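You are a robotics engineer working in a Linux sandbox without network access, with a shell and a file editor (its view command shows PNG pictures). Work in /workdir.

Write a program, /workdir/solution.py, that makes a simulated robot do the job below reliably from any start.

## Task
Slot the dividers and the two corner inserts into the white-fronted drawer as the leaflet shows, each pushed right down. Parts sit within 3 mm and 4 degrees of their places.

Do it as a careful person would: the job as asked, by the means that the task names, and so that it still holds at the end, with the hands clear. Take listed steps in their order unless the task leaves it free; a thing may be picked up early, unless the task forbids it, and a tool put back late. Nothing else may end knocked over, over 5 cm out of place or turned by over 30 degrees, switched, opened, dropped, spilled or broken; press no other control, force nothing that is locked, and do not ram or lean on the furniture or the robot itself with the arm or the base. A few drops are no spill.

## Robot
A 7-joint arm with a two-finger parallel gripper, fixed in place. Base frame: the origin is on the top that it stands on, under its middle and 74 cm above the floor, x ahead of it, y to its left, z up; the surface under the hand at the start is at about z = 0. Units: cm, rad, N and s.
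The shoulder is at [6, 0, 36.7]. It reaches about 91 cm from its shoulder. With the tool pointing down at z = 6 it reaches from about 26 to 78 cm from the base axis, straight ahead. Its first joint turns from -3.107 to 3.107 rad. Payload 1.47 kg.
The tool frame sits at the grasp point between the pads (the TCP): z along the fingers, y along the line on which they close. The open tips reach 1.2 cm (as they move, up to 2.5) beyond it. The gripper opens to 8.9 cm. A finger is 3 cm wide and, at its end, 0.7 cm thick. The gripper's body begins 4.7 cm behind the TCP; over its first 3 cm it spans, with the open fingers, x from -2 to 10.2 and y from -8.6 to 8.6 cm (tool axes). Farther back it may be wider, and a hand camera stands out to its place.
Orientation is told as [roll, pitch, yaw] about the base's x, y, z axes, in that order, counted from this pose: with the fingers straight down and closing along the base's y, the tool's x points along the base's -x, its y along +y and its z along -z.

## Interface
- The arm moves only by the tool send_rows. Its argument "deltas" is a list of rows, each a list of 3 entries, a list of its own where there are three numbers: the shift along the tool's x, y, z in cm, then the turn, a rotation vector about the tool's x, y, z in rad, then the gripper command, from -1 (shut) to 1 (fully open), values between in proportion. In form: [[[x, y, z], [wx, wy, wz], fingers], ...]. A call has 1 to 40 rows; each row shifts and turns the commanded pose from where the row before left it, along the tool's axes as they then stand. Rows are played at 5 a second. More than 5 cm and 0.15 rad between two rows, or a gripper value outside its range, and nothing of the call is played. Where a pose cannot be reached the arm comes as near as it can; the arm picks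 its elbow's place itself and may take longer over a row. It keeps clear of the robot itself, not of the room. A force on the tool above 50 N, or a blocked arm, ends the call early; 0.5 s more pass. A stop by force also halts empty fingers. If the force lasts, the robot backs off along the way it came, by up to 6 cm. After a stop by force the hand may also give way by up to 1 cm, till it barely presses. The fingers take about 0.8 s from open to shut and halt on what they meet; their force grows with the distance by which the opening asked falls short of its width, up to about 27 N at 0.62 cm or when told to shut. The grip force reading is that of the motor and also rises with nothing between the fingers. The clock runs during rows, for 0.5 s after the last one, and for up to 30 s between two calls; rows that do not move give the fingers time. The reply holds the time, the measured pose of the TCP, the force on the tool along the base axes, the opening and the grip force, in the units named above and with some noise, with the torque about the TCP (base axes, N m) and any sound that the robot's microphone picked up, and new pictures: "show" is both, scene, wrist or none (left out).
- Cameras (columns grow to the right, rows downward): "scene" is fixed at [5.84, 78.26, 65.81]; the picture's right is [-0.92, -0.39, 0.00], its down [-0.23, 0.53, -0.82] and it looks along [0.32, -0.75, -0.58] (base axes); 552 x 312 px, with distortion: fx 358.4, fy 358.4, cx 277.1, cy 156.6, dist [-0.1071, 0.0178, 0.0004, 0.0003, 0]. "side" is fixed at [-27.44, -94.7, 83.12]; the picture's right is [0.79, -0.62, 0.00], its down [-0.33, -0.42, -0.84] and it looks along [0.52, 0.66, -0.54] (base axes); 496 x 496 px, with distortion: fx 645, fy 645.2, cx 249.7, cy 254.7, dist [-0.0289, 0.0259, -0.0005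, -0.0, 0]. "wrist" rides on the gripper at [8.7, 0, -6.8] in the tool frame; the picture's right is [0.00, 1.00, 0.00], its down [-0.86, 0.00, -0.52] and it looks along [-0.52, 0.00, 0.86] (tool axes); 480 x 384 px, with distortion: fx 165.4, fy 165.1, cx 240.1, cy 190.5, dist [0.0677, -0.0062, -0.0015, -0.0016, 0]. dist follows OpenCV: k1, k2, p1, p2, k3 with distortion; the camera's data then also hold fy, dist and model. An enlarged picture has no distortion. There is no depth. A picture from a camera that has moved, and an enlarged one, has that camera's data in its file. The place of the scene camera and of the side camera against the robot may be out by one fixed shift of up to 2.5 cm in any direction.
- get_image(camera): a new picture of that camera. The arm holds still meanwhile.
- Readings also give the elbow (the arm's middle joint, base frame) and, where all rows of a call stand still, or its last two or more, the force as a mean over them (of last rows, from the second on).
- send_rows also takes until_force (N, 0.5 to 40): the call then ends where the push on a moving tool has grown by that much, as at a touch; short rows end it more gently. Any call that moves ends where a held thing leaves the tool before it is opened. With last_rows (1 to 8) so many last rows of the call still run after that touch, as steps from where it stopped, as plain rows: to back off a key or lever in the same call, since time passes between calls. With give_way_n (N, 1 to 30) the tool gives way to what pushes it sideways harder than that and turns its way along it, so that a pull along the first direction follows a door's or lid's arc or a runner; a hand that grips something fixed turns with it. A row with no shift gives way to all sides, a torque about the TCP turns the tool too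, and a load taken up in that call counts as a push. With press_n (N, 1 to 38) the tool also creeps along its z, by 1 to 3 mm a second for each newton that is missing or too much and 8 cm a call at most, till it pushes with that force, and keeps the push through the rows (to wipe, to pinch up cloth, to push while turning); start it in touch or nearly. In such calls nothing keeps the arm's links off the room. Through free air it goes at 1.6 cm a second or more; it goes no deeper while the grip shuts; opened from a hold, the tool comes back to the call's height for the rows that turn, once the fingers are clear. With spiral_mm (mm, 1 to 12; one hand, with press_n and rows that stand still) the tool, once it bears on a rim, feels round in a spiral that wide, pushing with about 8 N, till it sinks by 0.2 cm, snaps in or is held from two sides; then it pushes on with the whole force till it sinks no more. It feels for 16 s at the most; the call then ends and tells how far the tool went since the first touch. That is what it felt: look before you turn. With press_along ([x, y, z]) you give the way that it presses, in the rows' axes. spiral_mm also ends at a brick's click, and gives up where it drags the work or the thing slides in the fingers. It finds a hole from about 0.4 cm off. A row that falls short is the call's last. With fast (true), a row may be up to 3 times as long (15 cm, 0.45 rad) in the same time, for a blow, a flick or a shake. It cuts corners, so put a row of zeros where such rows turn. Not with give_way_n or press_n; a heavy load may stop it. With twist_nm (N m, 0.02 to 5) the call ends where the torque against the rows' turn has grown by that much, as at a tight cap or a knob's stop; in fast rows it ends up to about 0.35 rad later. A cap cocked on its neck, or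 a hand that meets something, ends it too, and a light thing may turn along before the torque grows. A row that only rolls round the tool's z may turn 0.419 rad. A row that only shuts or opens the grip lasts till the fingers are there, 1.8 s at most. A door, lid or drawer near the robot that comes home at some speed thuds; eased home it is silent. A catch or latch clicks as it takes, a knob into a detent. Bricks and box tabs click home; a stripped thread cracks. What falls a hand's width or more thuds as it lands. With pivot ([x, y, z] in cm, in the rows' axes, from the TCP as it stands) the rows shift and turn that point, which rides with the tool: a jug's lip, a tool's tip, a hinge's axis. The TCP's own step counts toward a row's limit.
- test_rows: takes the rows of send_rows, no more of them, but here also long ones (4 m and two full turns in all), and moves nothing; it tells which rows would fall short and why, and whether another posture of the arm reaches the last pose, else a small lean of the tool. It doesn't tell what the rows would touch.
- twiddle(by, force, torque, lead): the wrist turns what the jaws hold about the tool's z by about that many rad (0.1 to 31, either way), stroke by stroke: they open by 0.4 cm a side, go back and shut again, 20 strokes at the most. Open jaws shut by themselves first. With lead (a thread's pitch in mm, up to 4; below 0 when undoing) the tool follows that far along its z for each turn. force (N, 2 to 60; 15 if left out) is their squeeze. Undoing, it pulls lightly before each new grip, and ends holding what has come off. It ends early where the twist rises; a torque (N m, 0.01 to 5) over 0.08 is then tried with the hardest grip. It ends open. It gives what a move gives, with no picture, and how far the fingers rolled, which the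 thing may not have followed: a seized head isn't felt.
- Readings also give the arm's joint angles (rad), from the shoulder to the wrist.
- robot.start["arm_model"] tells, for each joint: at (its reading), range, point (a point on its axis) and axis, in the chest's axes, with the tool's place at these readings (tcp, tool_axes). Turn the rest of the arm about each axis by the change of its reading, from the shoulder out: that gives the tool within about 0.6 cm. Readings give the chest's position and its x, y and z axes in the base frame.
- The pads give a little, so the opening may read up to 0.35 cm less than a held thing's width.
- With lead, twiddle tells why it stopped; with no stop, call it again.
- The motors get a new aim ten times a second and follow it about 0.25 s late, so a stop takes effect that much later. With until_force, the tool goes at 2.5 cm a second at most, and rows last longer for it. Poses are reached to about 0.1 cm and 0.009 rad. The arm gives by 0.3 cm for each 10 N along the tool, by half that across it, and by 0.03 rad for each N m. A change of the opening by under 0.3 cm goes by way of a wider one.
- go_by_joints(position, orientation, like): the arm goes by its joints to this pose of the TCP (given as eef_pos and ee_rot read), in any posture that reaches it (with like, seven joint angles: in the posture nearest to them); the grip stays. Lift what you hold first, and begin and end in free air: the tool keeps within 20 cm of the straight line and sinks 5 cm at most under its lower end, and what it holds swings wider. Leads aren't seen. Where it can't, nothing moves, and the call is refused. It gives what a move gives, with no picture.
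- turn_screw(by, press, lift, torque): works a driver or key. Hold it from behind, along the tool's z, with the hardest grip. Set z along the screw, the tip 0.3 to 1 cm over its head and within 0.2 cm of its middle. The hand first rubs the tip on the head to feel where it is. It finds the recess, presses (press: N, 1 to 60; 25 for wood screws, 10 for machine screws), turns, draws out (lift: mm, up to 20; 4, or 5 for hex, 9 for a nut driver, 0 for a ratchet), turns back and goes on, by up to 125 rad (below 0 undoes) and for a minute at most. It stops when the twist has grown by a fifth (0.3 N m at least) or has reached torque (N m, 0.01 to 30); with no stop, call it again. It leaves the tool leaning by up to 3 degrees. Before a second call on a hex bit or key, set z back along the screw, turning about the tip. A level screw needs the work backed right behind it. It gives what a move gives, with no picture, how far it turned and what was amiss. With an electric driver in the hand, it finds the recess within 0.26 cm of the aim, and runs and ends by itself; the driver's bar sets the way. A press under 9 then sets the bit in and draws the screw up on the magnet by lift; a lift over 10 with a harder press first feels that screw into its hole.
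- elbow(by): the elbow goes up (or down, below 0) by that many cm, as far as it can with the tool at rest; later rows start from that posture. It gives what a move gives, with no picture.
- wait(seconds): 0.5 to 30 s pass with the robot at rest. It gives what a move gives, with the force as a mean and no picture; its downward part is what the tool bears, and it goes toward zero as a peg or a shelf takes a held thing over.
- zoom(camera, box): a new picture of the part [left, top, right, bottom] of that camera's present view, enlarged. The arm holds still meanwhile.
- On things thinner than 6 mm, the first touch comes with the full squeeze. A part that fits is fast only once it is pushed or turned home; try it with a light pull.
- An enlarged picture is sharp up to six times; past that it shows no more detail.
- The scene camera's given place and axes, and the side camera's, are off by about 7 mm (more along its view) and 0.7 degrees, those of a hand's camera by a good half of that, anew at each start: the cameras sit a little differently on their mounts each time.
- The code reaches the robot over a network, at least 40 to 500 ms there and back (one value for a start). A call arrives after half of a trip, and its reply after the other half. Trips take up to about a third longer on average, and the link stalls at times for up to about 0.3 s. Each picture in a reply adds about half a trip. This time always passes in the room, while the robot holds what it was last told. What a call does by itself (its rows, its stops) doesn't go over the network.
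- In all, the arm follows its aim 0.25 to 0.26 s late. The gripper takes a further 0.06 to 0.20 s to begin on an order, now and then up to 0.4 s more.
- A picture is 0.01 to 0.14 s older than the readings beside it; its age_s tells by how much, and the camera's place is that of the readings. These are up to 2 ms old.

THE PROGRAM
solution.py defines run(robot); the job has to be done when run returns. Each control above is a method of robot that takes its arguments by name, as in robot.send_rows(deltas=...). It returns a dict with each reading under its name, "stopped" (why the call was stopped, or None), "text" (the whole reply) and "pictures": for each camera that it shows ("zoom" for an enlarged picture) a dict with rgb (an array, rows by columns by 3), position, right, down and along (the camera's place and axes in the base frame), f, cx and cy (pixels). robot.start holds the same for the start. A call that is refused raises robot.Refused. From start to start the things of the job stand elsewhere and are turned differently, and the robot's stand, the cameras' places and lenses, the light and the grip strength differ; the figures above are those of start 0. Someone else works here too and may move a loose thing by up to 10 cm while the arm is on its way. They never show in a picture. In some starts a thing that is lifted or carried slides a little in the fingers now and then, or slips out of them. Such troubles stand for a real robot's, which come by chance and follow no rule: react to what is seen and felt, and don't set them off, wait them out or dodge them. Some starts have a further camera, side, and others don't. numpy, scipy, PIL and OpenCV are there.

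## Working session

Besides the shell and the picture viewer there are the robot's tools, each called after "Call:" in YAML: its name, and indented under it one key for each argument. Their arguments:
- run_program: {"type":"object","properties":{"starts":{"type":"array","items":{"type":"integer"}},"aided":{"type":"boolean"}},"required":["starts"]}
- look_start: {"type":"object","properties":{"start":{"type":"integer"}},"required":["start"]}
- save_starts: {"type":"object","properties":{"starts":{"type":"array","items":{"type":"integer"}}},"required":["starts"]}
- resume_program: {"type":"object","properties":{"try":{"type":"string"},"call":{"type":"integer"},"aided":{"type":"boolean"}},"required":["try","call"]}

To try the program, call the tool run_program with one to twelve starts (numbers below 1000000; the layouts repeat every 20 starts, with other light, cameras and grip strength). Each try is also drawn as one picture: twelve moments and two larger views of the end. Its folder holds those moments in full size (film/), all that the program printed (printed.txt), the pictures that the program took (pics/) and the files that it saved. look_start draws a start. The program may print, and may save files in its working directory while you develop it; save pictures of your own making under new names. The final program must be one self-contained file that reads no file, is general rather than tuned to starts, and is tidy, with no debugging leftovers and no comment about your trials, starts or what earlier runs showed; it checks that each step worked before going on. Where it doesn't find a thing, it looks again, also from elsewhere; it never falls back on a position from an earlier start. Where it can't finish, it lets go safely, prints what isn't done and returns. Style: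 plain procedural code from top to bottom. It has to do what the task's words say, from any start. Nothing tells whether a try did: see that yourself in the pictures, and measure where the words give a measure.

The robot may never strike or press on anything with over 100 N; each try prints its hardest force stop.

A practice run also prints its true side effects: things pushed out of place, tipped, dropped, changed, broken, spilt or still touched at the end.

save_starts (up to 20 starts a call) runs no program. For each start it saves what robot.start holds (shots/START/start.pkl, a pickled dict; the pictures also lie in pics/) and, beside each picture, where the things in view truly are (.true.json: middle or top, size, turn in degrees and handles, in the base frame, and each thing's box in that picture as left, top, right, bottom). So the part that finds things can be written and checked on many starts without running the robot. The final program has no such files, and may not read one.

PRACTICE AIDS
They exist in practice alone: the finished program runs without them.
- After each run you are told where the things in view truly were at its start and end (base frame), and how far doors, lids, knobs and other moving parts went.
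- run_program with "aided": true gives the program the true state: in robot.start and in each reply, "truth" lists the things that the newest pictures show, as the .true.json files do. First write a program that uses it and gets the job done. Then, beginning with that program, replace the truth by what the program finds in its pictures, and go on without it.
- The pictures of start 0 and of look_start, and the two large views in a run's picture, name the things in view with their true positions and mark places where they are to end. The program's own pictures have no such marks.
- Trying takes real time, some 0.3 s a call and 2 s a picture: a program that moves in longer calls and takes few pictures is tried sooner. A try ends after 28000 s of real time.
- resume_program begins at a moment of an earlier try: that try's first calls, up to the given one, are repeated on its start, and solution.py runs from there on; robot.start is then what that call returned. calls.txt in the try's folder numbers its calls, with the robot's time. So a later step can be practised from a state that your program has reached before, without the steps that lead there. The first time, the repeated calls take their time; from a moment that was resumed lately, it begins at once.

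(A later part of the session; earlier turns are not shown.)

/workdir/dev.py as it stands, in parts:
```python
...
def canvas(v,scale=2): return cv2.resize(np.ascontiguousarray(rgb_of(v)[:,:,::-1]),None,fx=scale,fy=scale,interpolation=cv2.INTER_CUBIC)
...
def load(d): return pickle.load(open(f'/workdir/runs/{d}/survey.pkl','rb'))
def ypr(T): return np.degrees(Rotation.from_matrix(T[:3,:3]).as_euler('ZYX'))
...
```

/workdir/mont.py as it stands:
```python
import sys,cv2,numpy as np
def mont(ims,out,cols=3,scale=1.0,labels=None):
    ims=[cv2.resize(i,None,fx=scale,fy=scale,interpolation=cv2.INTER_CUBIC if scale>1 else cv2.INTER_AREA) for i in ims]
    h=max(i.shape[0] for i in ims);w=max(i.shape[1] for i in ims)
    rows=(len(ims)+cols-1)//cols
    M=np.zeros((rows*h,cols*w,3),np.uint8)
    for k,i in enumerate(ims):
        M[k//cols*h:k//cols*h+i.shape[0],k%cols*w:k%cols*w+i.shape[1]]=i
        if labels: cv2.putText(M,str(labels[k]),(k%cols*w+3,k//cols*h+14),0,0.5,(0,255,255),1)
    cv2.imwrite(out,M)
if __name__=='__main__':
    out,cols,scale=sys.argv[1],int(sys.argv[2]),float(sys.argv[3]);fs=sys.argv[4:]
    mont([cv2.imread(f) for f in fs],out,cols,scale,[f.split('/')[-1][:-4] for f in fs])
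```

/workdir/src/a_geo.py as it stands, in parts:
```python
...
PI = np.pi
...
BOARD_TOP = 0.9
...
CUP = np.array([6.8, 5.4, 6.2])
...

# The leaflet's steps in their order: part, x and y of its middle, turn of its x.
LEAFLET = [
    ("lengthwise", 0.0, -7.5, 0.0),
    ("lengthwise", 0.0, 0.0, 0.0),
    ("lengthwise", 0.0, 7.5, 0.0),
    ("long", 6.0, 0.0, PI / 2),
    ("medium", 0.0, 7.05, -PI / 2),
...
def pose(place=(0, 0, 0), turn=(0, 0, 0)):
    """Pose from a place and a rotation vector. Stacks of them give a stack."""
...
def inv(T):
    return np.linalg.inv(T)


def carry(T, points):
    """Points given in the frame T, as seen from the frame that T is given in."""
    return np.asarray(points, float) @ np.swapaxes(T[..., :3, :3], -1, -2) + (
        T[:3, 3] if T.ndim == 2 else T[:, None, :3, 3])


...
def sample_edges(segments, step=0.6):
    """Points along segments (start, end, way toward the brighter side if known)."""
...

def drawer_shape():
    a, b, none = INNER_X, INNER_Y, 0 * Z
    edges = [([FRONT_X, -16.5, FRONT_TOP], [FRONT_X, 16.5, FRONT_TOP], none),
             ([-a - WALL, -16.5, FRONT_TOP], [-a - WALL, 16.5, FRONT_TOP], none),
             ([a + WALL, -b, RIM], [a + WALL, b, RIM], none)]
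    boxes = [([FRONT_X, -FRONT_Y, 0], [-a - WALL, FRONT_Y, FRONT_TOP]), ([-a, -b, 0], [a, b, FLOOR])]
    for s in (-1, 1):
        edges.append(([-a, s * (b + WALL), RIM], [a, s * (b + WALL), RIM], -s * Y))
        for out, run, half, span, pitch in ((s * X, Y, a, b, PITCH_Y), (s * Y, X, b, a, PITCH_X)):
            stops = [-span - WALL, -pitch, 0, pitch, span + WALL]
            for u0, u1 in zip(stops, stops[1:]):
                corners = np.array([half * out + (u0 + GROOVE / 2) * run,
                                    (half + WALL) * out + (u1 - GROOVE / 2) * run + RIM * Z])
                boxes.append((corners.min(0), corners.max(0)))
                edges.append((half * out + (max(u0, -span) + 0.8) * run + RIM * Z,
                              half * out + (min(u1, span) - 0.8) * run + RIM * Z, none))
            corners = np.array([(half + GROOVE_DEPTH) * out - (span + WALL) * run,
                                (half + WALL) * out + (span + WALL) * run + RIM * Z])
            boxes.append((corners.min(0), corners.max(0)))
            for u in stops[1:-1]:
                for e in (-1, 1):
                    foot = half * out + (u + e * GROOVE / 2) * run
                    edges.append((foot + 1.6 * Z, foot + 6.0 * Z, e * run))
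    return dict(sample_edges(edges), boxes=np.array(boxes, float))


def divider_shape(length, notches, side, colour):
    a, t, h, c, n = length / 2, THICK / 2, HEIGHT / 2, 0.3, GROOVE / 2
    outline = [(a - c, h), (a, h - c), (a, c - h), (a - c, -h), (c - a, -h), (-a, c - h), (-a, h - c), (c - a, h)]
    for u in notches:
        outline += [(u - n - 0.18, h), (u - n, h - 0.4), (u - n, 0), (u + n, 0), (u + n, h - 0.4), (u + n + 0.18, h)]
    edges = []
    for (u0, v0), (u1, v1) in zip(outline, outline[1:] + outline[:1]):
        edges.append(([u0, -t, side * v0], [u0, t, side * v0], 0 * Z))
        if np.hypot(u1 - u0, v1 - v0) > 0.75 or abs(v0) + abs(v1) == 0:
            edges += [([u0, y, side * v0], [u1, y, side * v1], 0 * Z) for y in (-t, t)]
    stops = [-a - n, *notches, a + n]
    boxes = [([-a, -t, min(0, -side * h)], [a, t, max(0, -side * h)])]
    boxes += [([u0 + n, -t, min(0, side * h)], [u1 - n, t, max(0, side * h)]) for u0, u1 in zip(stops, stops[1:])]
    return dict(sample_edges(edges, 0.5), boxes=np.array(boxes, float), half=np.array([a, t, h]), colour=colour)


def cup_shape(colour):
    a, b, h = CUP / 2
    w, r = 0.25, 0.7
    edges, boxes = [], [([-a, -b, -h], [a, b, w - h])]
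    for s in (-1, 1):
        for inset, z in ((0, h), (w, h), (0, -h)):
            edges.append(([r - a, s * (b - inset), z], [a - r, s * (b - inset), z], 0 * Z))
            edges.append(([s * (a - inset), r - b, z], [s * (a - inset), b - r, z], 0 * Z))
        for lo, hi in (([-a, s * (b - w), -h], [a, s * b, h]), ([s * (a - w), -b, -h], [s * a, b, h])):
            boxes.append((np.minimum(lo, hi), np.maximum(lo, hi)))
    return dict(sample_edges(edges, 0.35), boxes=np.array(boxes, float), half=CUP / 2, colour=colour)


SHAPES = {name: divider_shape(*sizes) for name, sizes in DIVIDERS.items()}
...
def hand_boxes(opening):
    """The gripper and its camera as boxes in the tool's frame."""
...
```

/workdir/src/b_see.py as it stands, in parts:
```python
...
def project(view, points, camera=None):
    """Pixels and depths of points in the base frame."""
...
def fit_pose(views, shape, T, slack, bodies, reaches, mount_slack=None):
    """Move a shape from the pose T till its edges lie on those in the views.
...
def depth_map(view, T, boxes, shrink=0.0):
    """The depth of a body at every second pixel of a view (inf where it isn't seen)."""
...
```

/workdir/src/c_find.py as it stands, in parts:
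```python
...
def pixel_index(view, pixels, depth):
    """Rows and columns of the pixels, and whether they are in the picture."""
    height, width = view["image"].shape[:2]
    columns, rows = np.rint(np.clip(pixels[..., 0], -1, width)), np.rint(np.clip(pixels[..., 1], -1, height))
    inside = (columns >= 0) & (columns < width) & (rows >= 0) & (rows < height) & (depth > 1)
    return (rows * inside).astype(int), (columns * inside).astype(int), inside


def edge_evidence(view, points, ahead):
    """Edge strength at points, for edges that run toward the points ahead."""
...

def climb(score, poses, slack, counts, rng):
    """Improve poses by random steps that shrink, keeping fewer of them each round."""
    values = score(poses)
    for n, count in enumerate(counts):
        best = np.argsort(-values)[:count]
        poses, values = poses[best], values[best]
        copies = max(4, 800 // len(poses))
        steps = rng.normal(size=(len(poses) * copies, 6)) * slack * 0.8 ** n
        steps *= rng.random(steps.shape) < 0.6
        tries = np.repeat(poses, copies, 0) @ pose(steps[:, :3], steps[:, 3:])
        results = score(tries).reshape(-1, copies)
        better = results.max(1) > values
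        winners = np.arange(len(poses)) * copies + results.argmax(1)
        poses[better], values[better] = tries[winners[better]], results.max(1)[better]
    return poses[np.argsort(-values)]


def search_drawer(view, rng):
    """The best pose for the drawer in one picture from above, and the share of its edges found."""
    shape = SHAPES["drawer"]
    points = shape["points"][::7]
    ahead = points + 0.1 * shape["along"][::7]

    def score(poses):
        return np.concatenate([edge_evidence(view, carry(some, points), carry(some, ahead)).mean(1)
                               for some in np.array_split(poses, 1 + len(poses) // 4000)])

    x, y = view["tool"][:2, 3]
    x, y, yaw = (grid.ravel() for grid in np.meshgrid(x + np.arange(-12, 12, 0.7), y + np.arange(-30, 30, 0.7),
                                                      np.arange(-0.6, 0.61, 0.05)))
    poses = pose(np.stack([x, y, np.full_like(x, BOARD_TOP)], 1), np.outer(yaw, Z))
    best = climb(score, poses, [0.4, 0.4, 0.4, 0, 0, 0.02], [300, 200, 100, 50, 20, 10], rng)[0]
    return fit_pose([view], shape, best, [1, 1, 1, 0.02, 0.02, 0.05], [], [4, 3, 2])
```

```bash
cd /workdir && python3 - <<'E'
s=open('src/a_geo.py').read()
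s=s.replace('''# The leaflet's steps''','''# Colours against that of the maple drawer: mean and spread of brightness, red less green, green less blue (logs).
COLOURS = {
    "orange": ((-0.50, 0.23, 0.16), (0.35, 0.06, 0.06)),
    "walnut": ((-0.88, 0.125, -0.055), (0.30, 0.04, 0.04)),
    "white": ((-0.10, -0.11, -0.20), (0.40, 0.06, 0.055)),
    "teal": ((-0.80, -0.50, -0.26), (0.45, 0.18, 0.08)),
    "board": ((-0.40, 0.06, -0.03), (0.25, 0.04, 0.04)),
    "maple": ((-0.10, 0.00, 0.01), (0.28, 0.05, 0.06)),
    "other": ((-0.70, 0.00, -0.05), (1.00, 0.30, 0.30)),
}

# The leaflet's steps''')
s=s.replace('''def drawer_shape():''','''def fill_boxes(boxes, step):
    """Points spread evenly through boxes."""
    points = []
    for lo, hi in np.array(boxes, float):
        counts = np.maximum(np.rint((hi - lo) / step), 1).astype(int)
        points += [lo + (hi - lo) * (np.array(cell) + 0.5) / counts for cell in np.ndindex(*counts)]
    return np.array(points)


def drawer_shape():''')
s=s.replace('''    return dict(sample_edges(edges, 0.5), boxes=np.array(boxes, float), half=np.array([a, t, h]), colour=colour)''',
'''    return dict(sample_edges(edges, 0.5), boxes=np.array(boxes, float), body=fill_boxes(boxes, 1.6),
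                half=np.array([a, t, h]), colour=colour)''')
s=s.replace('''    return dict(sample_edges(edges, 0.35), boxes=np.array(boxes, float), half=CUP / 2, colour=colour)''',
'''    return dict(sample_edges(edges, 0.35), boxes=np.array(boxes, float), body=fill_boxes(boxes, 2.0),
                half=CUP / 2, colour=colour)''')
open('src/a_geo.py','w').write(s)
E
cat >> src/c_find.py <<'E'


def colour_odds(view, drawer):
    """For each colour, how much each second pixel speaks for it (up to 1) or against it (down to -1.5)."""
    if "odds" not in view:
        image = np.log(cv2.resize(view["image"], None, fx=0.5, fy=0.5, interpolation=cv2.INTER_AREA) + 16)
        view["hand"] = depth_map(view, view["tool"], hand_boxes(view["opening"]), -0.15)
        maple = image[(depth_map(view, drawer, SHAPES["drawer"]["boxes"][1:]) < view["hand"])]
        if len(maple) < 300:
            maple = image[np.isinf(view["hand"])]
        image -= np.median(maple[maple.mean(1) > np.percentile(maple.mean(1), 25)], 0) - 0.04
        tone = np.stack([image.mean(2), image[..., 0] - image[..., 1], image[..., 1] - image[..., 2]], -1)
        likely = {name: (1 + (((tone - mean) / spread) ** 2).sum(2) / 8) ** -5.5 / np.prod(spread)
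                  for name, (mean, spread) in COLOURS.items()}
        total = sum(likely.values())
        view["odds"] = {name: np.clip(0.5 * np.log(p / (total - p + 1e-9) + 1e-9) + 0.3, -1.5, 1)
                        for name, p in likely.items()}
    return view["odds"]


def backdrop(view, colour, drawer, known):
    """What a view tells about a part of this colour beyond the known bodies: colour evidence, and their depth."""
    odds = colour_odds(view, drawer)[colour].copy()
    depth = view["hand"]
    cache = view.setdefault("depths", {})
    for T, shape in known:
        key = T.tobytes()
        if key not in cache:
            cache[key] = depth_map(view, T, shape["boxes"], -0.1)
        if shape.get("colour") == colour:
            odds[np.isfinite(cache[key])] = np.minimum(odds[np.isfinite(cache[key])], 0)
        depth = np.minimum(depth, cache[key])
    return odds, depth


def colour_evidence(view, odds, known_depth, points):
    """Colour evidence at points (0 where they are hidden), and whether they are in sight."""
    pixels, depth = project(view, points)
    rows, columns, inside = pixel_index(view, pixels, depth)
    seen = inside & (depth < known_depth[rows // 2, columns // 2] + 0.4)
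    return odds[rows // 2, columns // 2] * seen, seen


def inside_bodies(points, bodies, margin=0.0):
    """Which points lie in one of the bodies (pose, boxes), grown by the margin."""
    flat = points.reshape(-1, 3)
    hit = np.zeros(len(flat), bool)
    for T, boxes in bodies:
        local = carry(inv(T), flat)
        near = np.flatnonzero(np.all((local > boxes[:, 0].min(0) - margin) & (local < boxes[:, 1].max(0) + margin), 1))
        for lo, hi in boxes:
            hit[near] |= np.all((local[near] > lo - margin) & (local[near] < hi + margin), 1)
    return hit.reshape(points.shape[:-1])


def part_score(views, backdrops, shape, poses, stride):
    """How well the colours and edges in the views bear out each of the poses of a part."""
    points = shape["points"][::stride]
    body, ahead = carry(poses, shape["body"]), carry(poses, points + 0.1 * shape["along"][::stride])
    points = carry(poses, points)
    score = -3.0 * np.maximum(-0.1 - points[..., 2].min(1), 0) * len(shape["body"])
    for view, (odds, depth) in zip(views, backdrops):
        score += colour_evidence(view, odds, depth, body)[0].sum(1)
        seen = colour_evidence(view, odds, depth, points)[1]
        score += 0.5 * stride * ((edge_evidence(view, points, ahead) - 0.25) * seen).sum(1)
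    return score


def search_part(views, shape, drawer, known, rng, upright):
    """The pose of a part that the views bear out best, with known bodies (pose, shape) set aside."""
    backdrops = [backdrop(view, shape["colour"], drawer, known) for view in views]
    corner, cell = drawer[:3, 3] - [24, 54, BOARD_TOP], 0.7
    grid = corner + cell * (np.stack(np.indices((72, 154, 22)), -1) + 0.5)
    votes = sum(colour_evidence(view, *back, grid)[0] for view, back in zip(views, backdrops))
    votes[inside_bodies(grid, [(T, other["boxes"]) for T, other in known], 0.1)] = -len(views)

    count = 40000
    weights = np.maximum(votes.ravel(), 0.01) ** 3
    spots = grid.reshape(-1, 3)[rng.choice(votes.size, count, p=weights / weights.sum())]
    poses = pose(spots, np.outer(rng.uniform(-PI, PI, count), Z))
    if upright:
        poses[:, 2, 3] = drawer[2, 3] + shape["half"][2]
    else:
        quarters = np.array([0 * X, X, -X, 2 * X, Y, -Y])[rng.integers(6, size=count)] * PI / 2
        poses = poses @ pose(turn=rng.normal(size=(count, 3)) * [0.5, 0.15, 0] * rng.random((count, 1))) @ pose(turn=quarters)
    cells = np.clip((carry(poses, shape["body"]) - corner) // cell, 0, np.array(votes.shape) - 1).astype(int)
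    poses = poses[np.argsort(-votes[cells[..., 0], cells[..., 1], cells[..., 2]].sum(1))[:1500]]

    turn = 0.7 / shape["half"][0]
    slack = [0.7, 0.4, 0, 0, 0, turn] if upright else [0.7, 0.6, 0.6, 0.2, turn, turn]
    counts = [200, 100, 50, 25, 12, 6] if upright else [300, 200, 150, 100, 50, 25, 12, 6]
    poses = climb(lambda some: part_score(views, backdrops, shape, some, 5), poses, slack, counts, rng)
    return poses[0], part_score(views, backdrops, shape, poses[:1], 1)[0]
E
cat > t13.py <<'E'
from dev import *
data=pickle.load(open('d011.pkl','rb'))
for s in map(int,sys.argv[1:]):
    d=data[s];V=d['V'][:9];D=d['D'];rng=np.random.default_rng(0)
    for v in V: v['image']=v['image'].astype(np.float32)
    known=[(D,SHAPES['drawer'])]
    for kind,*_ in LEAFLET:
        t0=time.time();shape=SHAPES[kind]
        T,sc=search_part(V,shape,D,known,rng,True);t1=time.time()
        T2,sh=fit_pose(V,shape,T,[.5,.5,.02,0,0,.05],[(a,b['boxes']) for a,b in known],[4,3,2])
        known.append((T2,shape))
        P=min([p for k,p in d['P'] if k==kind],key=lambda p:np.linalg.norm(p[:3,3]-T[:3,3]))
        f=lambda T:((T-P)[:3,3].round(2),((ypr(T)[0]-ypr(P)[0]+90)%360-90).round(1))
        print(s,kind,round(sc/len(shape['body']),2),f(T),f(T2),round(sh,2),round(t1-t0,1),round(time.time()-t1,1))
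E
python3 t13.py 0 5
```

```text
0 lengthwise 6.55 (array([ 0.08, -0.03, -0.03]), np.float64(180.2)) (array([0.02, 0.01, 0.01]), np.float64(180.0)) 0.72 7.3 0.5
0 lengthwise 5.78 (array([ 0.05,  0.04, -0.03]), np.float64(179.8)) (array([0.03, 0.  , 0.04]), np.float64(179.9)) 0.81 3.2 0.4
0 lengthwise 5.61 (array([ 0.06,  0.07, -0.03]), np.float64(-0.0)) (array([ 0.03, -0.  ,  0.01]), np.float64(0.0)) 0.74 3.6 0.5
0 long 8.01 (array([ 0.13,  0.01, -0.03]), np.float64(-0.1)) (array([ 0.  , -0.01, -0.01]), np.float64(0.0)) 0.71 4.0 0.4
0 medium 7.76 (array([ 0.07, -0.01, -0.03]), np.float64(-0.1)) (array([ 0.02,  0.01, -0.03]), np.float64(0.0)) 0.82 2.3 0.4
0 medium 6.75 (array([ 0.05, -0.03, -0.03]), np.float64(0.2)) (array([ 0.01, -0.01, -0.02]), np.float64(-0.1)) 0.8 2.6 0.4
0 short 9.88 (array([ 0.  ,  0.02, -0.03]), np.float64(0.1)) (array([ 0.01, -0.01, -0.04]), np.float64(0.0)) 0.8 2.1 0.2
0 short 7.95 (array([ 0.03,  0.07, -0.03]), np.float64(-0.9)) (array([-0.  , -0.03, -0.05]), np.float64(0.2)) 0.8 1.9 0.4
0 teal 6.14 (array([ 0.02, -0.01,  0.02]), np.float64(-1.5)) (array([ 0.08, -0.06, -0.04]), np.float64(-0.4)) 0.65 2.7 0.5
0 white 5.3 (array([0.11, 0.11, 0.02]), np.float64(-0.7)) (array([0.03, 0.  , 0.07]), np.float64(0.2)) 0.62 2.9 0.4
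5 lengthwise 7.03 (array([ 0.07, -0.02, -0.02]), np.float64(0.3)) (array([ 0.03,  0.07, -0.03]), np.float64(0.0)) 0.73 8.2 0.6
5 lengthwise 6.59 (array([ 0.09, -0.11, -0.02]), np.float64(181.2)) (array([ 0.03,  0.07, -0.05]), np.float64(180.0)) 0.7 4.4 0.5
5 lengthwise 5.98 (array([ 0.04,  0.15, -0.02]), np.float64(-0.6)) (array([ 0.02,  0.04, -0.  ]), np.float64(0.1)) 0.76 3.7 0.4
5 long 5.13 (array([-0.02, -5.25, -0.02]), np.float64(-0.0)) (array([ 0.27, -5.17,  0.02]), np.float64(0.0)) 0.61 4.5 0.6
5 medium 5.85 (array([-0.03, -0.03, -0.02]), np.float64(0.5)) (array([0.03, 0.02, 0.05]), np.float64(-0.1)) 0.77 2.7 0.4
5 medium 2.34 (array([ 22.7 , -21.05,  -0.02]), np.float64(91.1)) (array([ 22.82, -21.19,  -0.03]), np.float64(90.1)) 0.37 3.0 0.4
5 short 4.58 (array([ 0.04,  0.06, -0.02]), np.float64(-0.6)) (array([0.02, 0.02, 0.02]), np.float64(0.4)) 0.77 2.2 0.4
5 short 2.17 (array([  1.52, -20.82,  -0.02]), np.float64(92.7)) (array([  1.36, -20.69,  -0.01]), np.float64(94.0)) 0.35 2.2 0.4
5 teal 4.92 (array([ 0.05, -0.15,  0.03]), np.float64(-3.3)) (array([0.1 , 0.  , 0.01]), np.float64(0.1)) 0.55 2.8 0.6
5 white 3.26 (array([-0.07,  0.24,  0.03]), np.float64(-0.5)) (array([0.03, 0.13, 0.02]), np.float64(0.3)) 0.49 3.2 0.5
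```

```bash
cd /workdir && python3 - <<'E'
s=open('src/c_find.py').read()
a=s.index('def part_score');b=s.index('def search_part')
s=s[:a]+'''def part_score(views, backdrops, shape, poses, stride):
    """How well the colours and edges in the views bear out each of the poses of a part (about 1 at best)."""
    points = shape["points"][::stride]
    body, ahead = carry(poses, shape["body"]), carry(poses, points + 0.1 * shape["along"][::stride])
    points = carry(poses, points)
    colours = edges = 0
    for view, (odds, depth) in zip(views, backdrops):
        colours += np.array(colour_evidence(view, odds, depth, body))
        seen = colour_evidence(view, odds, depth, points)[1]
        edges += np.array([(edge_evidence(view, points, ahead) - 0.25) * seen, seen])
    sunk = np.maximum(-0.1 - points[..., 2].min(1), 0)
    return 0.6 * (colours[0] / (colours[1] + 1)).mean(1) + 2 * (edges[0] / (edges[1] + 1)).mean(1) - 0.5 * sunk


'''+s[b:]
open('src/c_find.py','w').write(s)
s=open('t13.py').read().replace("round(sc/len(shape['body']),2)","round(sc,2)").replace("((T-P)[:3,3].round(2),((ypr(T)[0]-ypr(P)[0]+90)%360-90).round(1))","np.r_[(T-P)[:3,3],(ypr(T)[0]-ypr(P)[0]+90)%360-90].round(2)")
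open('t13.py','w').write(s)
E
export OMP_NUM_THREADS=1 OPENBLAS_NUM_THREADS=1; (python3 t13.py 5 9 10 14 > o1.txt &  python3 t13.py 15 17 18 0 > o2.txt; wait); cat o1.txt o2.txt
```

```text
5 lengthwise 0.96 [ 0.08 -0.   -0.02  0.64] [ 0.03  0.07 -0.03  0.01] 0.73 7.4 0.2
5 lengthwise 0.91 [ 0.04  0.16 -0.02 -0.56] [ 0.02  0.04 -0.    0.06] 0.76 3.0 0.2
5 lengthwise 0.88 [  0.11  -0.03  -0.02 180.71] [  0.03   0.07  -0.05 180.04] 0.7 3.0 0.4
5 long 0.61 [-0.02 -5.24 -0.02  0.13] [ 0.27 -5.17  0.02  0.02] 0.61 3.9 0.5
5 medium 0.84 [-0.03 -0.   -0.02  0.73] [ 0.03  0.02  0.05 -0.07] 0.77 2.8 0.4
5 medium 0.35 [ 22.69 -21.    -0.02  90.97] [ 22.81 -21.17  -0.02  90.02] 0.37 2.7 0.5
5 short 0.67 [ 0.03  0.05 -0.02 -0.39] [0.02 0.02 0.02 0.39] 0.77 2.1 0.3
5 short 0.33 [  1.52 -20.81  -0.02  91.55] [  1.43 -20.94  -0.03  93.62] 0.33 1.7 0.4
5 teal 1.09 [ 0.06 -0.05  0.03  1.42] [0.11 0.01 0.   0.2 ] 0.58 2.4 0.3
5 white 0.71 [-0.01  0.3   0.03  0.45] [0.03 0.13 0.02 0.28] 0.49 2.2 0.4
9 lengthwise 0.97 [-0.02  0.08 -0.05 -0.14] [ 0.01  0.15 -0.17  0.04] 0.89 6.7 0.2
9 lengthwise 0.99 [ 0.1  -0.06 -0.05  0.37] [ 0.02 -0.   -0.05 -0.01] 0.82 3.1 0.4
9 lengthwise 0.99 [ 0.05 -0.04 -0.05  0.16] [ 0.02  0.02 -0.06  0.  ] 0.69 3.4 0.4
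9 long 0.93 [ 0.21  0.01 -0.05  0.11] [ 0.05 -0.02 -0.01  0.02] 0.7 3.7 0.5
9 medium 1.03 [ 0.01 -0.01 -0.05 -0.24] [ 0.08 -0.    0.    0.01] 0.81 2.5 0.4
9 medium 0.91 [ 0.03 -0.06 -0.05  0.1 ] [ 0.1  -0.    0.01 -0.09] 0.7 2.6 0.4
9 short 1.06 [ 0.09 -0.   -0.05 -0.69] [ 0.05  0.   -0.01  0.09] 0.77 2.0 0.7
9 short 0.94 [ 0.08  0.   -0.05  1.13] [ 0.07 -0.01 -0.02  0.08] 0.72 2.2 0.3
9 teal 1.11 [ -0.07   0.06   0.   178.54] [  0.05  -0.04   0.04 179.29] 0.5 2.6 0.5
9 white 0.59 [ -0.12   0.08   0.   182.19] [ -0.18   0.13  -0.02 179.77] 0.54 2.8 0.6
10 lengthwise 0.95 [-0.02 -0.02 -0.04  0.15] [ 0.02  0.03 -0.13 -0.  ] 0.7 8.2 0.4
10 lengthwise 0.9 [-0.07 -0.05 -0.04 -0.18] [ 0.03  0.04 -0.1  -0.08] 0.64 3.5 0.5
10 lengthwise 0.85 [ 0.02 -0.05 -0.04  1.  ] [ 0.    0.06 -0.13 -0.  ] 0.71 3.7 0.5
10 long 0.87 [ 0.15 -0.02 -0.04 -0.01] [-0.04 -0.03 -0.03  0.18] 0.66 3.8 0.5
10 medium 0.88 [ 0.01 -0.06 -0.04  0.19] [-0.02  0.02  0.02  0.02] 0.75 3.0 0.5
10 medium 0.42 [ 13.98  -0.07  -0.04 179.25] [ 13.51  -0.01  -0.03 180.13] 0.52 3.0 0.6
10 short 0.79 [ 0.01  0.01 -0.04 -1.21] [-0.01 -0.02  0.08  0.17] 0.62 2.1 0.4
10 short 0.28 [  4.61 -17.1   -0.04  91.32] [  4.8  -17.1   -0.04  90.06] 0.2 2.0 0.5
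10 teal 1.11 [ -0.05  -0.1    0.01 176.94] [ -0.07  -0.13   0.12 178.02] 0.38 2.4 0.5
10 white 0.98 [  0.02   0.26   0.01 179.91] [ -0.1    0.22   0.01 180.58] 0.48 2.5 0.5
14 lengthwise 0.85 [0.07 0.1  0.01 0.06] [ 0.    0.09  0.05 -0.02] 0.66 9.6 0.4
14 lengthwise 0.79 [ -0.     0.12   0.01 179.97] [  0.02   0.09   0.02 179.98] 0.65 3.3 0.4
14 lengthwise 0.76 [  0.07   0.1    0.01 180.32] [  0.03   0.08   0.05 180.06] 0.63 3.6 0.4
14 long 0.93 [ -0.09   0.07   0.01 180.06] [ -0.02   0.07   0.01 180.13] 0.64 3.8 0.5
14 medium 1.0 [ 0.01  0.06  0.01 -0.14] [ 0.02  0.11  0.04 -0.05] 0.77 2.6 0.5
14 medium 0.9 [ 0.01  0.12  0.01 -0.22] [0.02 0.09 0.02 0.04] 0.73 2.5 0.4
14 short 0.98 [-0.05  0.03  0.01  0.29] [-0.    0.1  -0.01  0.16] 0.78 1.9 0.4
14 short 0.89 [0.04 0.19 0.01 0.8 ] [0.   0.09 0.   0.29] 0.74 2.0 0.4
14 teal 1.14 [ 0.02 -0.06  0.06 -1.19] [ 0.11 -0.18 -0.22  0.37] 0.57 2.9 0.5
14 white 1.18 [  0.18   0.29   0.06 180.81] [  0.03   0.07   0.2  180.1 ] 0.51 2.8 0.6
15 lengthwise 0.94 [  0.03  -0.06  -0.09 180.24] [  0.03  -0.05  -0.07 179.97] 0.73 8.5 0.3
15 lengthwise 0.87 [-0.01 -0.02 -0.09  0.09] [ 0.03 -0.05 -0.08 -0.03] 0.76 3.7 0.3
15 lengthwise 0.76 [  0.09  -0.08  -0.09 180.89] [  0.02  -0.06  -0.08 180.01] 0.68 3.4 0.3
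15 long 1.03 [ -0.05  -0.06  -0.09 180.01] [  0.03  -0.07  -0.07 180.03] 0.71 5.4 0.6
15 medium 1.08 [ 0.07 -0.11 -0.09 -0.58] [ 0.06 -0.05 -0.04 -0.08] 0.82 2.5 0.5
15 medium 0.91 [ 0.07 -0.05 -0.09 -0.11] [ 0.06 -0.05 -0.03 -0.08] 0.87 2.5 0.4
15 short 1.09 [ 0.08 -0.04 -0.09  1.15] [ 0.03 -0.06 -0.06  0.16] 0.81 1.9 0.4
15 short 0.91 [-0.02 -0.01 -0.09 -0.61] [ 0.01 -0.06 -0.06  0.09] 0.79 2.0 0.4
15 teal 1.25 [  0.09  -0.18  -0.04 177.81] [  0.02  -0.12  -0.02 180.02] 0.59 2.4 0.4
15 white 1.09 [  0.02   0.11  -0.04 179.09] [  0.04  -0.01   0.22 180.75] 0.45 2.3 0.5
17 lengthwise 0.91 [ 0.04  0.11  0.   -0.36] [ 0.06  0.15 -0.12  0.01] 0.65 7.4 0.5
17 lengthwise 0.85 [ 0.1   0.25  0.   -0.76] [ 0.06  0.06 -0.1   0.16] 0.63 3.1 0.4
17 lengthwise 0.88 [  0.14   0.12   0.   180.39] [  0.07   0.06  -0.08 180.  ] 0.67 3.2 0.5
17 long 0.88 [ 0.24 -0.03  0.    0.07] [ 0.02 -0.03  0.02  0.06] 0.67 4.3 0.5
17 medium 0.95 [ 0.01 -0.    0.   -0.83] [ 0.04  0.    0.05 -0.05] 0.76 2.7 0.4
17 medium 0.83 [ 0.03 -0.02  0.   -0.52] [ 0.03 -0.01  0.03 -0.  ] 0.71 2.9 0.4
17 short 0.95 [ 0.02 -0.02  0.   -1.46] [ 0.03 -0.02  0.03  0.28] 0.72 2.4 0.4
17 short 0.83 [ 0.09  0.06  0.   -1.25] [ 0.02 -0.03  0.02  0.17] 0.72 2.4 0.4
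17 teal 1.2 [  0.09  -0.27   0.05 176.21] [  0.08  -0.17   0.21 180.17] 0.51 2.6 1.0
17 white 1.0 [  0.22   0.28   0.05 179.13] [  0.07  -0.09   0.29 180.15] 0.49 2.5 0.4
18 lengthwise 0.85 [-0.01  0.05 -0.03  0.1 ] [ 0.04  0.03  0.01 -0.06] 0.69 7.3 0.3
18 lengthwise 0.83 [ 0.06  0.07 -0.03  0.14] [ 0.06  0.01 -0.    0.04] 0.69 3.7 0.3
18 lengthwise 0.76 [-0.   -0.01 -0.03  0.09] [0.05 0.01 0.03 0.02] 0.68 3.4 0.4
18 long 0.89 [ 0.08 -0.02 -0.03 -0.13] [ 0.    0.01 -0.02  0.08] 0.71 4.9 0.6
18 medium 0.91 [ 0.07  0.06 -0.03 -0.72] [ 0.02  0.04 -0.01 -0.01] 0.81 2.9 0.4
18 medium 0.86 [ 0.04  0.07 -0.03 -0.22] [ 0.01  0.03 -0.02 -0.07] 0.81 2.4 0.4
18 short 0.96 [ 0.    0.   -0.03 -1.26] [ 0.01  0.02 -0.03  0.05] 0.8 1.9 0.3
18 short 0.88 [ 0.07  0.02 -0.03 -1.43] [ 0.01  0.02 -0.06  0.1 ] 0.78 2.0 0.3
18 teal 1.22 [ 0.02 -0.04  0.02  0.67] [ 0.08  0.   -0.03  0.02] 0.63 2.5 0.4
18 white 1.13 [ 0.03  0.15  0.02 -1.21] [ 0.05  0.28 -0.    0.17] 0.56 2.4 0.4
0 lengthwise 0.91 [  0.07  -0.    -0.03 179.87] [  0.02   0.01   0.01 179.99] 0.72 8.4 0.3
0 lengthwise 0.86 [  0.02   0.04  -0.03 179.7 ] [  0.03   0.     0.04 179.93] 0.81 3.3 0.4
0 lengthwise 0.85 [ 0.07  0.07 -0.03 -0.22] [ 0.03 -0.    0.01  0.01] 0.74 3.4 0.3
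0 long 0.93 [ 0.13 -0.   -0.03 -0.09] [ 0.   -0.01 -0.01  0.01] 0.71 3.5 0.5
0 medium 0.99 [ 0.06 -0.04 -0.03 -0.35] [ 0.02  0.01 -0.03  0.01] 0.82 2.4 0.4
0 medium 0.92 [ 0.01  0.   -0.03 -0.36] [ 0.01 -0.01 -0.02 -0.06] 0.8 2.5 0.4
0 short 1.02 [ 0.01  0.03 -0.03  0.07] [ 0.01 -0.01 -0.04  0.03] 0.8 1.9 0.3
0 short 0.96 [ 0.03  0.05 -0.03 -0.28] [-0.   -0.03 -0.05  0.19] 0.8 2.0 0.4
0 teal 1.12 [ 0.12  0.02  0.02 -2.48] [ 0.08 -0.06 -0.04 -0.41] 0.65 2.3 0.4
0 white 1.06 [ 0.1   0.13  0.02 -0.43] [0.03 0.   0.07 0.23] 0.62 2.5 0.4
```

```bash
cd /workdir && python3 - <<'E'
s=open('src/c_find.py').read()
a=s.index('def climb');b=s.index('def search_drawer')
s=s[:a]+'''def best_apart(poses, values, count):
    """The numbers of the best poses, leaving out those that are much like a better one."""
    order = np.argsort(-values)[:20 * count]
    cells = np.rint(np.concatenate([poses[order, :3, 3] / 1.5, 3 * poses[order, :3, 0], 2 * poses[order, :3, 1]], 1))
    return order[np.sort(np.unique(cells, axis=0, return_index=True)[1])[:count]]


def climb(score, poses, slack, counts, rng):
    """Improve poses by random steps that shrink, keeping fewer of them each round. The best comes first."""
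    values = score(poses)
    for n, count in enumerate(counts):
        best = best_apart(poses, values, count)
        poses, values = poses[best], values[best]
        copies = max(4, 600 // len(poses))
        steps = rng.normal(size=(len(poses) * copies, 6)) * slack * 0.8 ** n
        steps *= rng.random(steps.shape) < 0.6
        tries = np.repeat(poses, copies, 0) @ pose(steps[:, :3], steps[:, 3:])
        results = score(tries).reshape(-1, copies)
        better = results.max(1) > values
        winners = np.arange(len(poses)) * copies + results.argmax(1)
        poses[better], values[better] = tries[winners[better]], results.max(1)[better]
    return poses[np.argsort(-values)]


'''+s[b:]
s=s.replace('''    votes = sum(colour_evidence(view, *back, grid)[0] for view, back in zip(views, backdrops))
    votes[inside_bodies(grid, [(T, other["boxes"]) for T, other in known], 0.1)] = -len(views)
''','''    votes, sights = sum(np.array(colour_evidence(view, *back, grid)) for view, back in zip(views, backdrops))
    votes /= sights + 1
    votes[inside_bodies(grid, [(T, other["boxes"]) for T, other in known], 0.1)] = -1
''').replace("np.maximum(votes.ravel(), 0.01) ** 3","np.maximum(votes.ravel(), 0.001) ** 2")
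s=s.replace("poses = poses[np.argsort(-votes[cells[..., 0], cells[..., 1], cells[..., 2]].sum(1))[:1500]]","poses = poses[best_apart(poses, votes[cells[..., 0], cells[..., 1], cells[..., 2]].sum(1), 1000)]")
open('src/c_find.py','w').write(s)
E
export OMP_NUM_THREADS=1 OPENBLAS_NUM_THREADS=1; (python3 t13.py 5 9 10 14 > o1.txt &  python3 t13.py 15 17 18 0 > o2.txt; wait); cat o1.txt o2.txt | awk '{printf "%s %s %s; ", $1,$2,$3; if (NR%10==0) print ""}'; head -10 o1.txt
```

```text
5 lengthwise 0.96; 5 lengthwise 0.91; 5 lengthwise 0.87; 5 long 0.61; 5 medium 0.84; 5 medium 0.35; 5 short 0.67; 5 short 0.35; 5 teal 1.07; 5 white 0.69; 
9 lengthwise 0.99; 9 lengthwise 0.99; 9 lengthwise 0.82; 9 long 0.91; 9 medium 1.01; 9 medium 0.91; 9 short 1.05; 9 short 0.94; 9 teal 1.11; 9 white 0.6; 
10 lengthwise 0.95; 10 lengthwise 0.91; 10 lengthwise 0.85; 10 long 0.86; 10 medium 0.88; 10 medium 0.53; 10 short 0.97; 10 short 0.79; 10 teal 1.16; 10 white 0.96; 
14 lengthwise 0.85; 14 lengthwise 0.79; 14 lengthwise 0.79; 14 long 0.93; 14 medium 0.97; 14 medium 0.9; 14 short 0.97; 14 short 0.87; 14 teal 1.13; 14 white 1.17; 
15 lengthwise 0.91; 15 lengthwise 0.85; 15 lengthwise 0.76; 15 long 1.03; 15 medium 1.04; 15 medium 0.92; 15 short 1.08; 15 short 0.91; 15 teal 1.23; 15 white 1.08; 
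17 lengthwise 0.9; 17 lengthwise 0.86; 17 lengthwise 0.88; 17 long 0.87; 17 medium 0.95; 17 medium 0.84; 17 short 0.95; 17 short 0.82; 17 teal 1.21; 17 white 0.99; 
18 lengthwise 0.86; 18 lengthwise 0.82; 18 lengthwise 0.76; 18 long 0.89; 18 medium 0.91; 18 medium 0.85; 18 short 0.97; 18 short 0.87; 18 teal 1.21; 18 white 1.14; 
0 lengthwise 0.91; 0 lengthwise 0.87; 0 lengthwise 0.85; 0 long 0.93; 0 medium 0.99; 0 medium 0.93; 0 short 1.01; 0 short 0.94; 0 teal 1.14; 0 white 1.06; 
5 lengthwise 0.96 [ 0.05 -0.04 -0.02  0.32] [ 0.03  0.07 -0.03  0.01] 0.73 7.9 0.4
5 lengthwise 0.91 [ 0.11  0.1  -0.02 -0.43] [ 0.02  0.04 -0.    0.06] 0.76 3.1 0.4
5 lengthwise 0.87 [  0.08  -0.12  -0.02 181.1 ] [  0.03   0.07  -0.05 180.04] 0.7 3.0 0.4
5 long 0.61 [ 0.06 -5.25 -0.02 -0.07] [ 0.27 -5.17  0.02  0.02] 0.61 3.7 0.6
5 medium 0.84 [-0.03 -0.03 -0.02  0.56] [ 0.03  0.02  0.05 -0.07] 0.77 2.8 0.4
5 medium 0.35 [ 22.68 -21.03  -0.02  91.25] [ 22.82 -21.18  -0.03  90.09] 0.35 2.9 0.6
5 short 0.67 [ 0.06  0.05 -0.02 -0.41] [0.02 0.02 0.02 0.39] 0.77 2.1 0.4
5 short 0.35 [  1.69 -19.73  -0.02  89.32] [  1.53 -19.66  -0.01  90.15] 0.31 2.2 0.6
5 teal 1.07 [ 0.01 -0.08  0.03 -3.38] [0.1  0.   0.01 0.07] 0.55 2.7 0.5
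5 white 0.69 [ -0.07   0.17   0.03 180.42] [  0.03   0.13   0.02 180.28] 0.49 2.3 0.4
```

```bash
cd /workdir && cat > t14.py <<'E'
from dev import *
data=pickle.load(open('d011.pkl','rb'));ims=[]
for s in (5,10):
    d=data[s];V=d['V'][:9];D=d['D']
    for v in V: v['image']=v['image'].astype(np.float32)
    known=[(D,SHAPES['drawer'])];B=[backdrop(v,'walnut',D,known) for v in V]
    for k,P in d['P']:
        if SHAPES[k]['colour']=='walnut': print(s,k,P[:3,3],part_score(V,B,SHAPES[k],P[None],1).round(2),[part_score([v],[b],SHAPES[k],P[None],1)[0].round(2).item() for v,b in zip(V,B)])
    ims+=[canvas(v,1) for v in V[:4]]+[cv2.resize(cv2.applyColorMap(((b[0]+1.5)*100).astype(np.uint8),cv2.COLORMAP_JET),None,fx=2,fy=2) for b in B[:4]]
mont(ims,'v/a.png',4,1)
E
python3 t14.py
```

```text
5 long [ 33.5 -40.8   3.7] [0.53] [0.31, -0.18, 0.46, 0.46, 0.4, 0.06, 0.0, 0.0, 0.0]
5 medium [ 26.7 -46.    3.7] [0.83] [0.45, -0.07, 0.47, 0.61, 0.73, 0.25, 0.0, 0.0, 0.0]
5 medium [ 26.7 -51.2   3.7] [0.8] [0.34, 0.39, 0.43, 0.58, 0.23, 0.28, 0.0, 0.0, 0.0]
5 short [ 44.  -46.    3.7] [0.71] [0.2, -0.12, 0.6, 0.69, 0.7, 0.29, 0.0, 0.0, 0.0]
5 short [ 44.  -51.2   3.7] [0.67] [0.03, -0.03, 0.56, 0.59, 0.27, 0.34, 0.0, 0.0, 0.0]
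10 long [ 33.5 -40.8   3.7] [0.87] [0.41, 0.31, 0.49, 0.57, 0.55, 0.27, 0.0, 0.0, 0.0]
10 medium [ 26.7 -46.    3.7] [0.8] [0.45, 0.1, 0.34, 0.51, 0.61, 0.38, 0.0, 0.0, 0.0]
10 medium [ 26.7 -51.2   3.7] [0.62] [0.2, -0.13, 0.38, 0.57, 0.35, 0.31, 0.0, 0.0, 0.0]
10 short [ 44.  -46.    3.7] [0.89] [0.21, 0.57, 0.46, 0.65, 0.65, 0.37, 0.0, 0.0, 0.0]
10 short [ 44.  -51.2   3.7] [0.79] [0.0, 0.3, 0.51, 0.65, 0.33, 0.34, 0.0, 0.0, 0.0]
```

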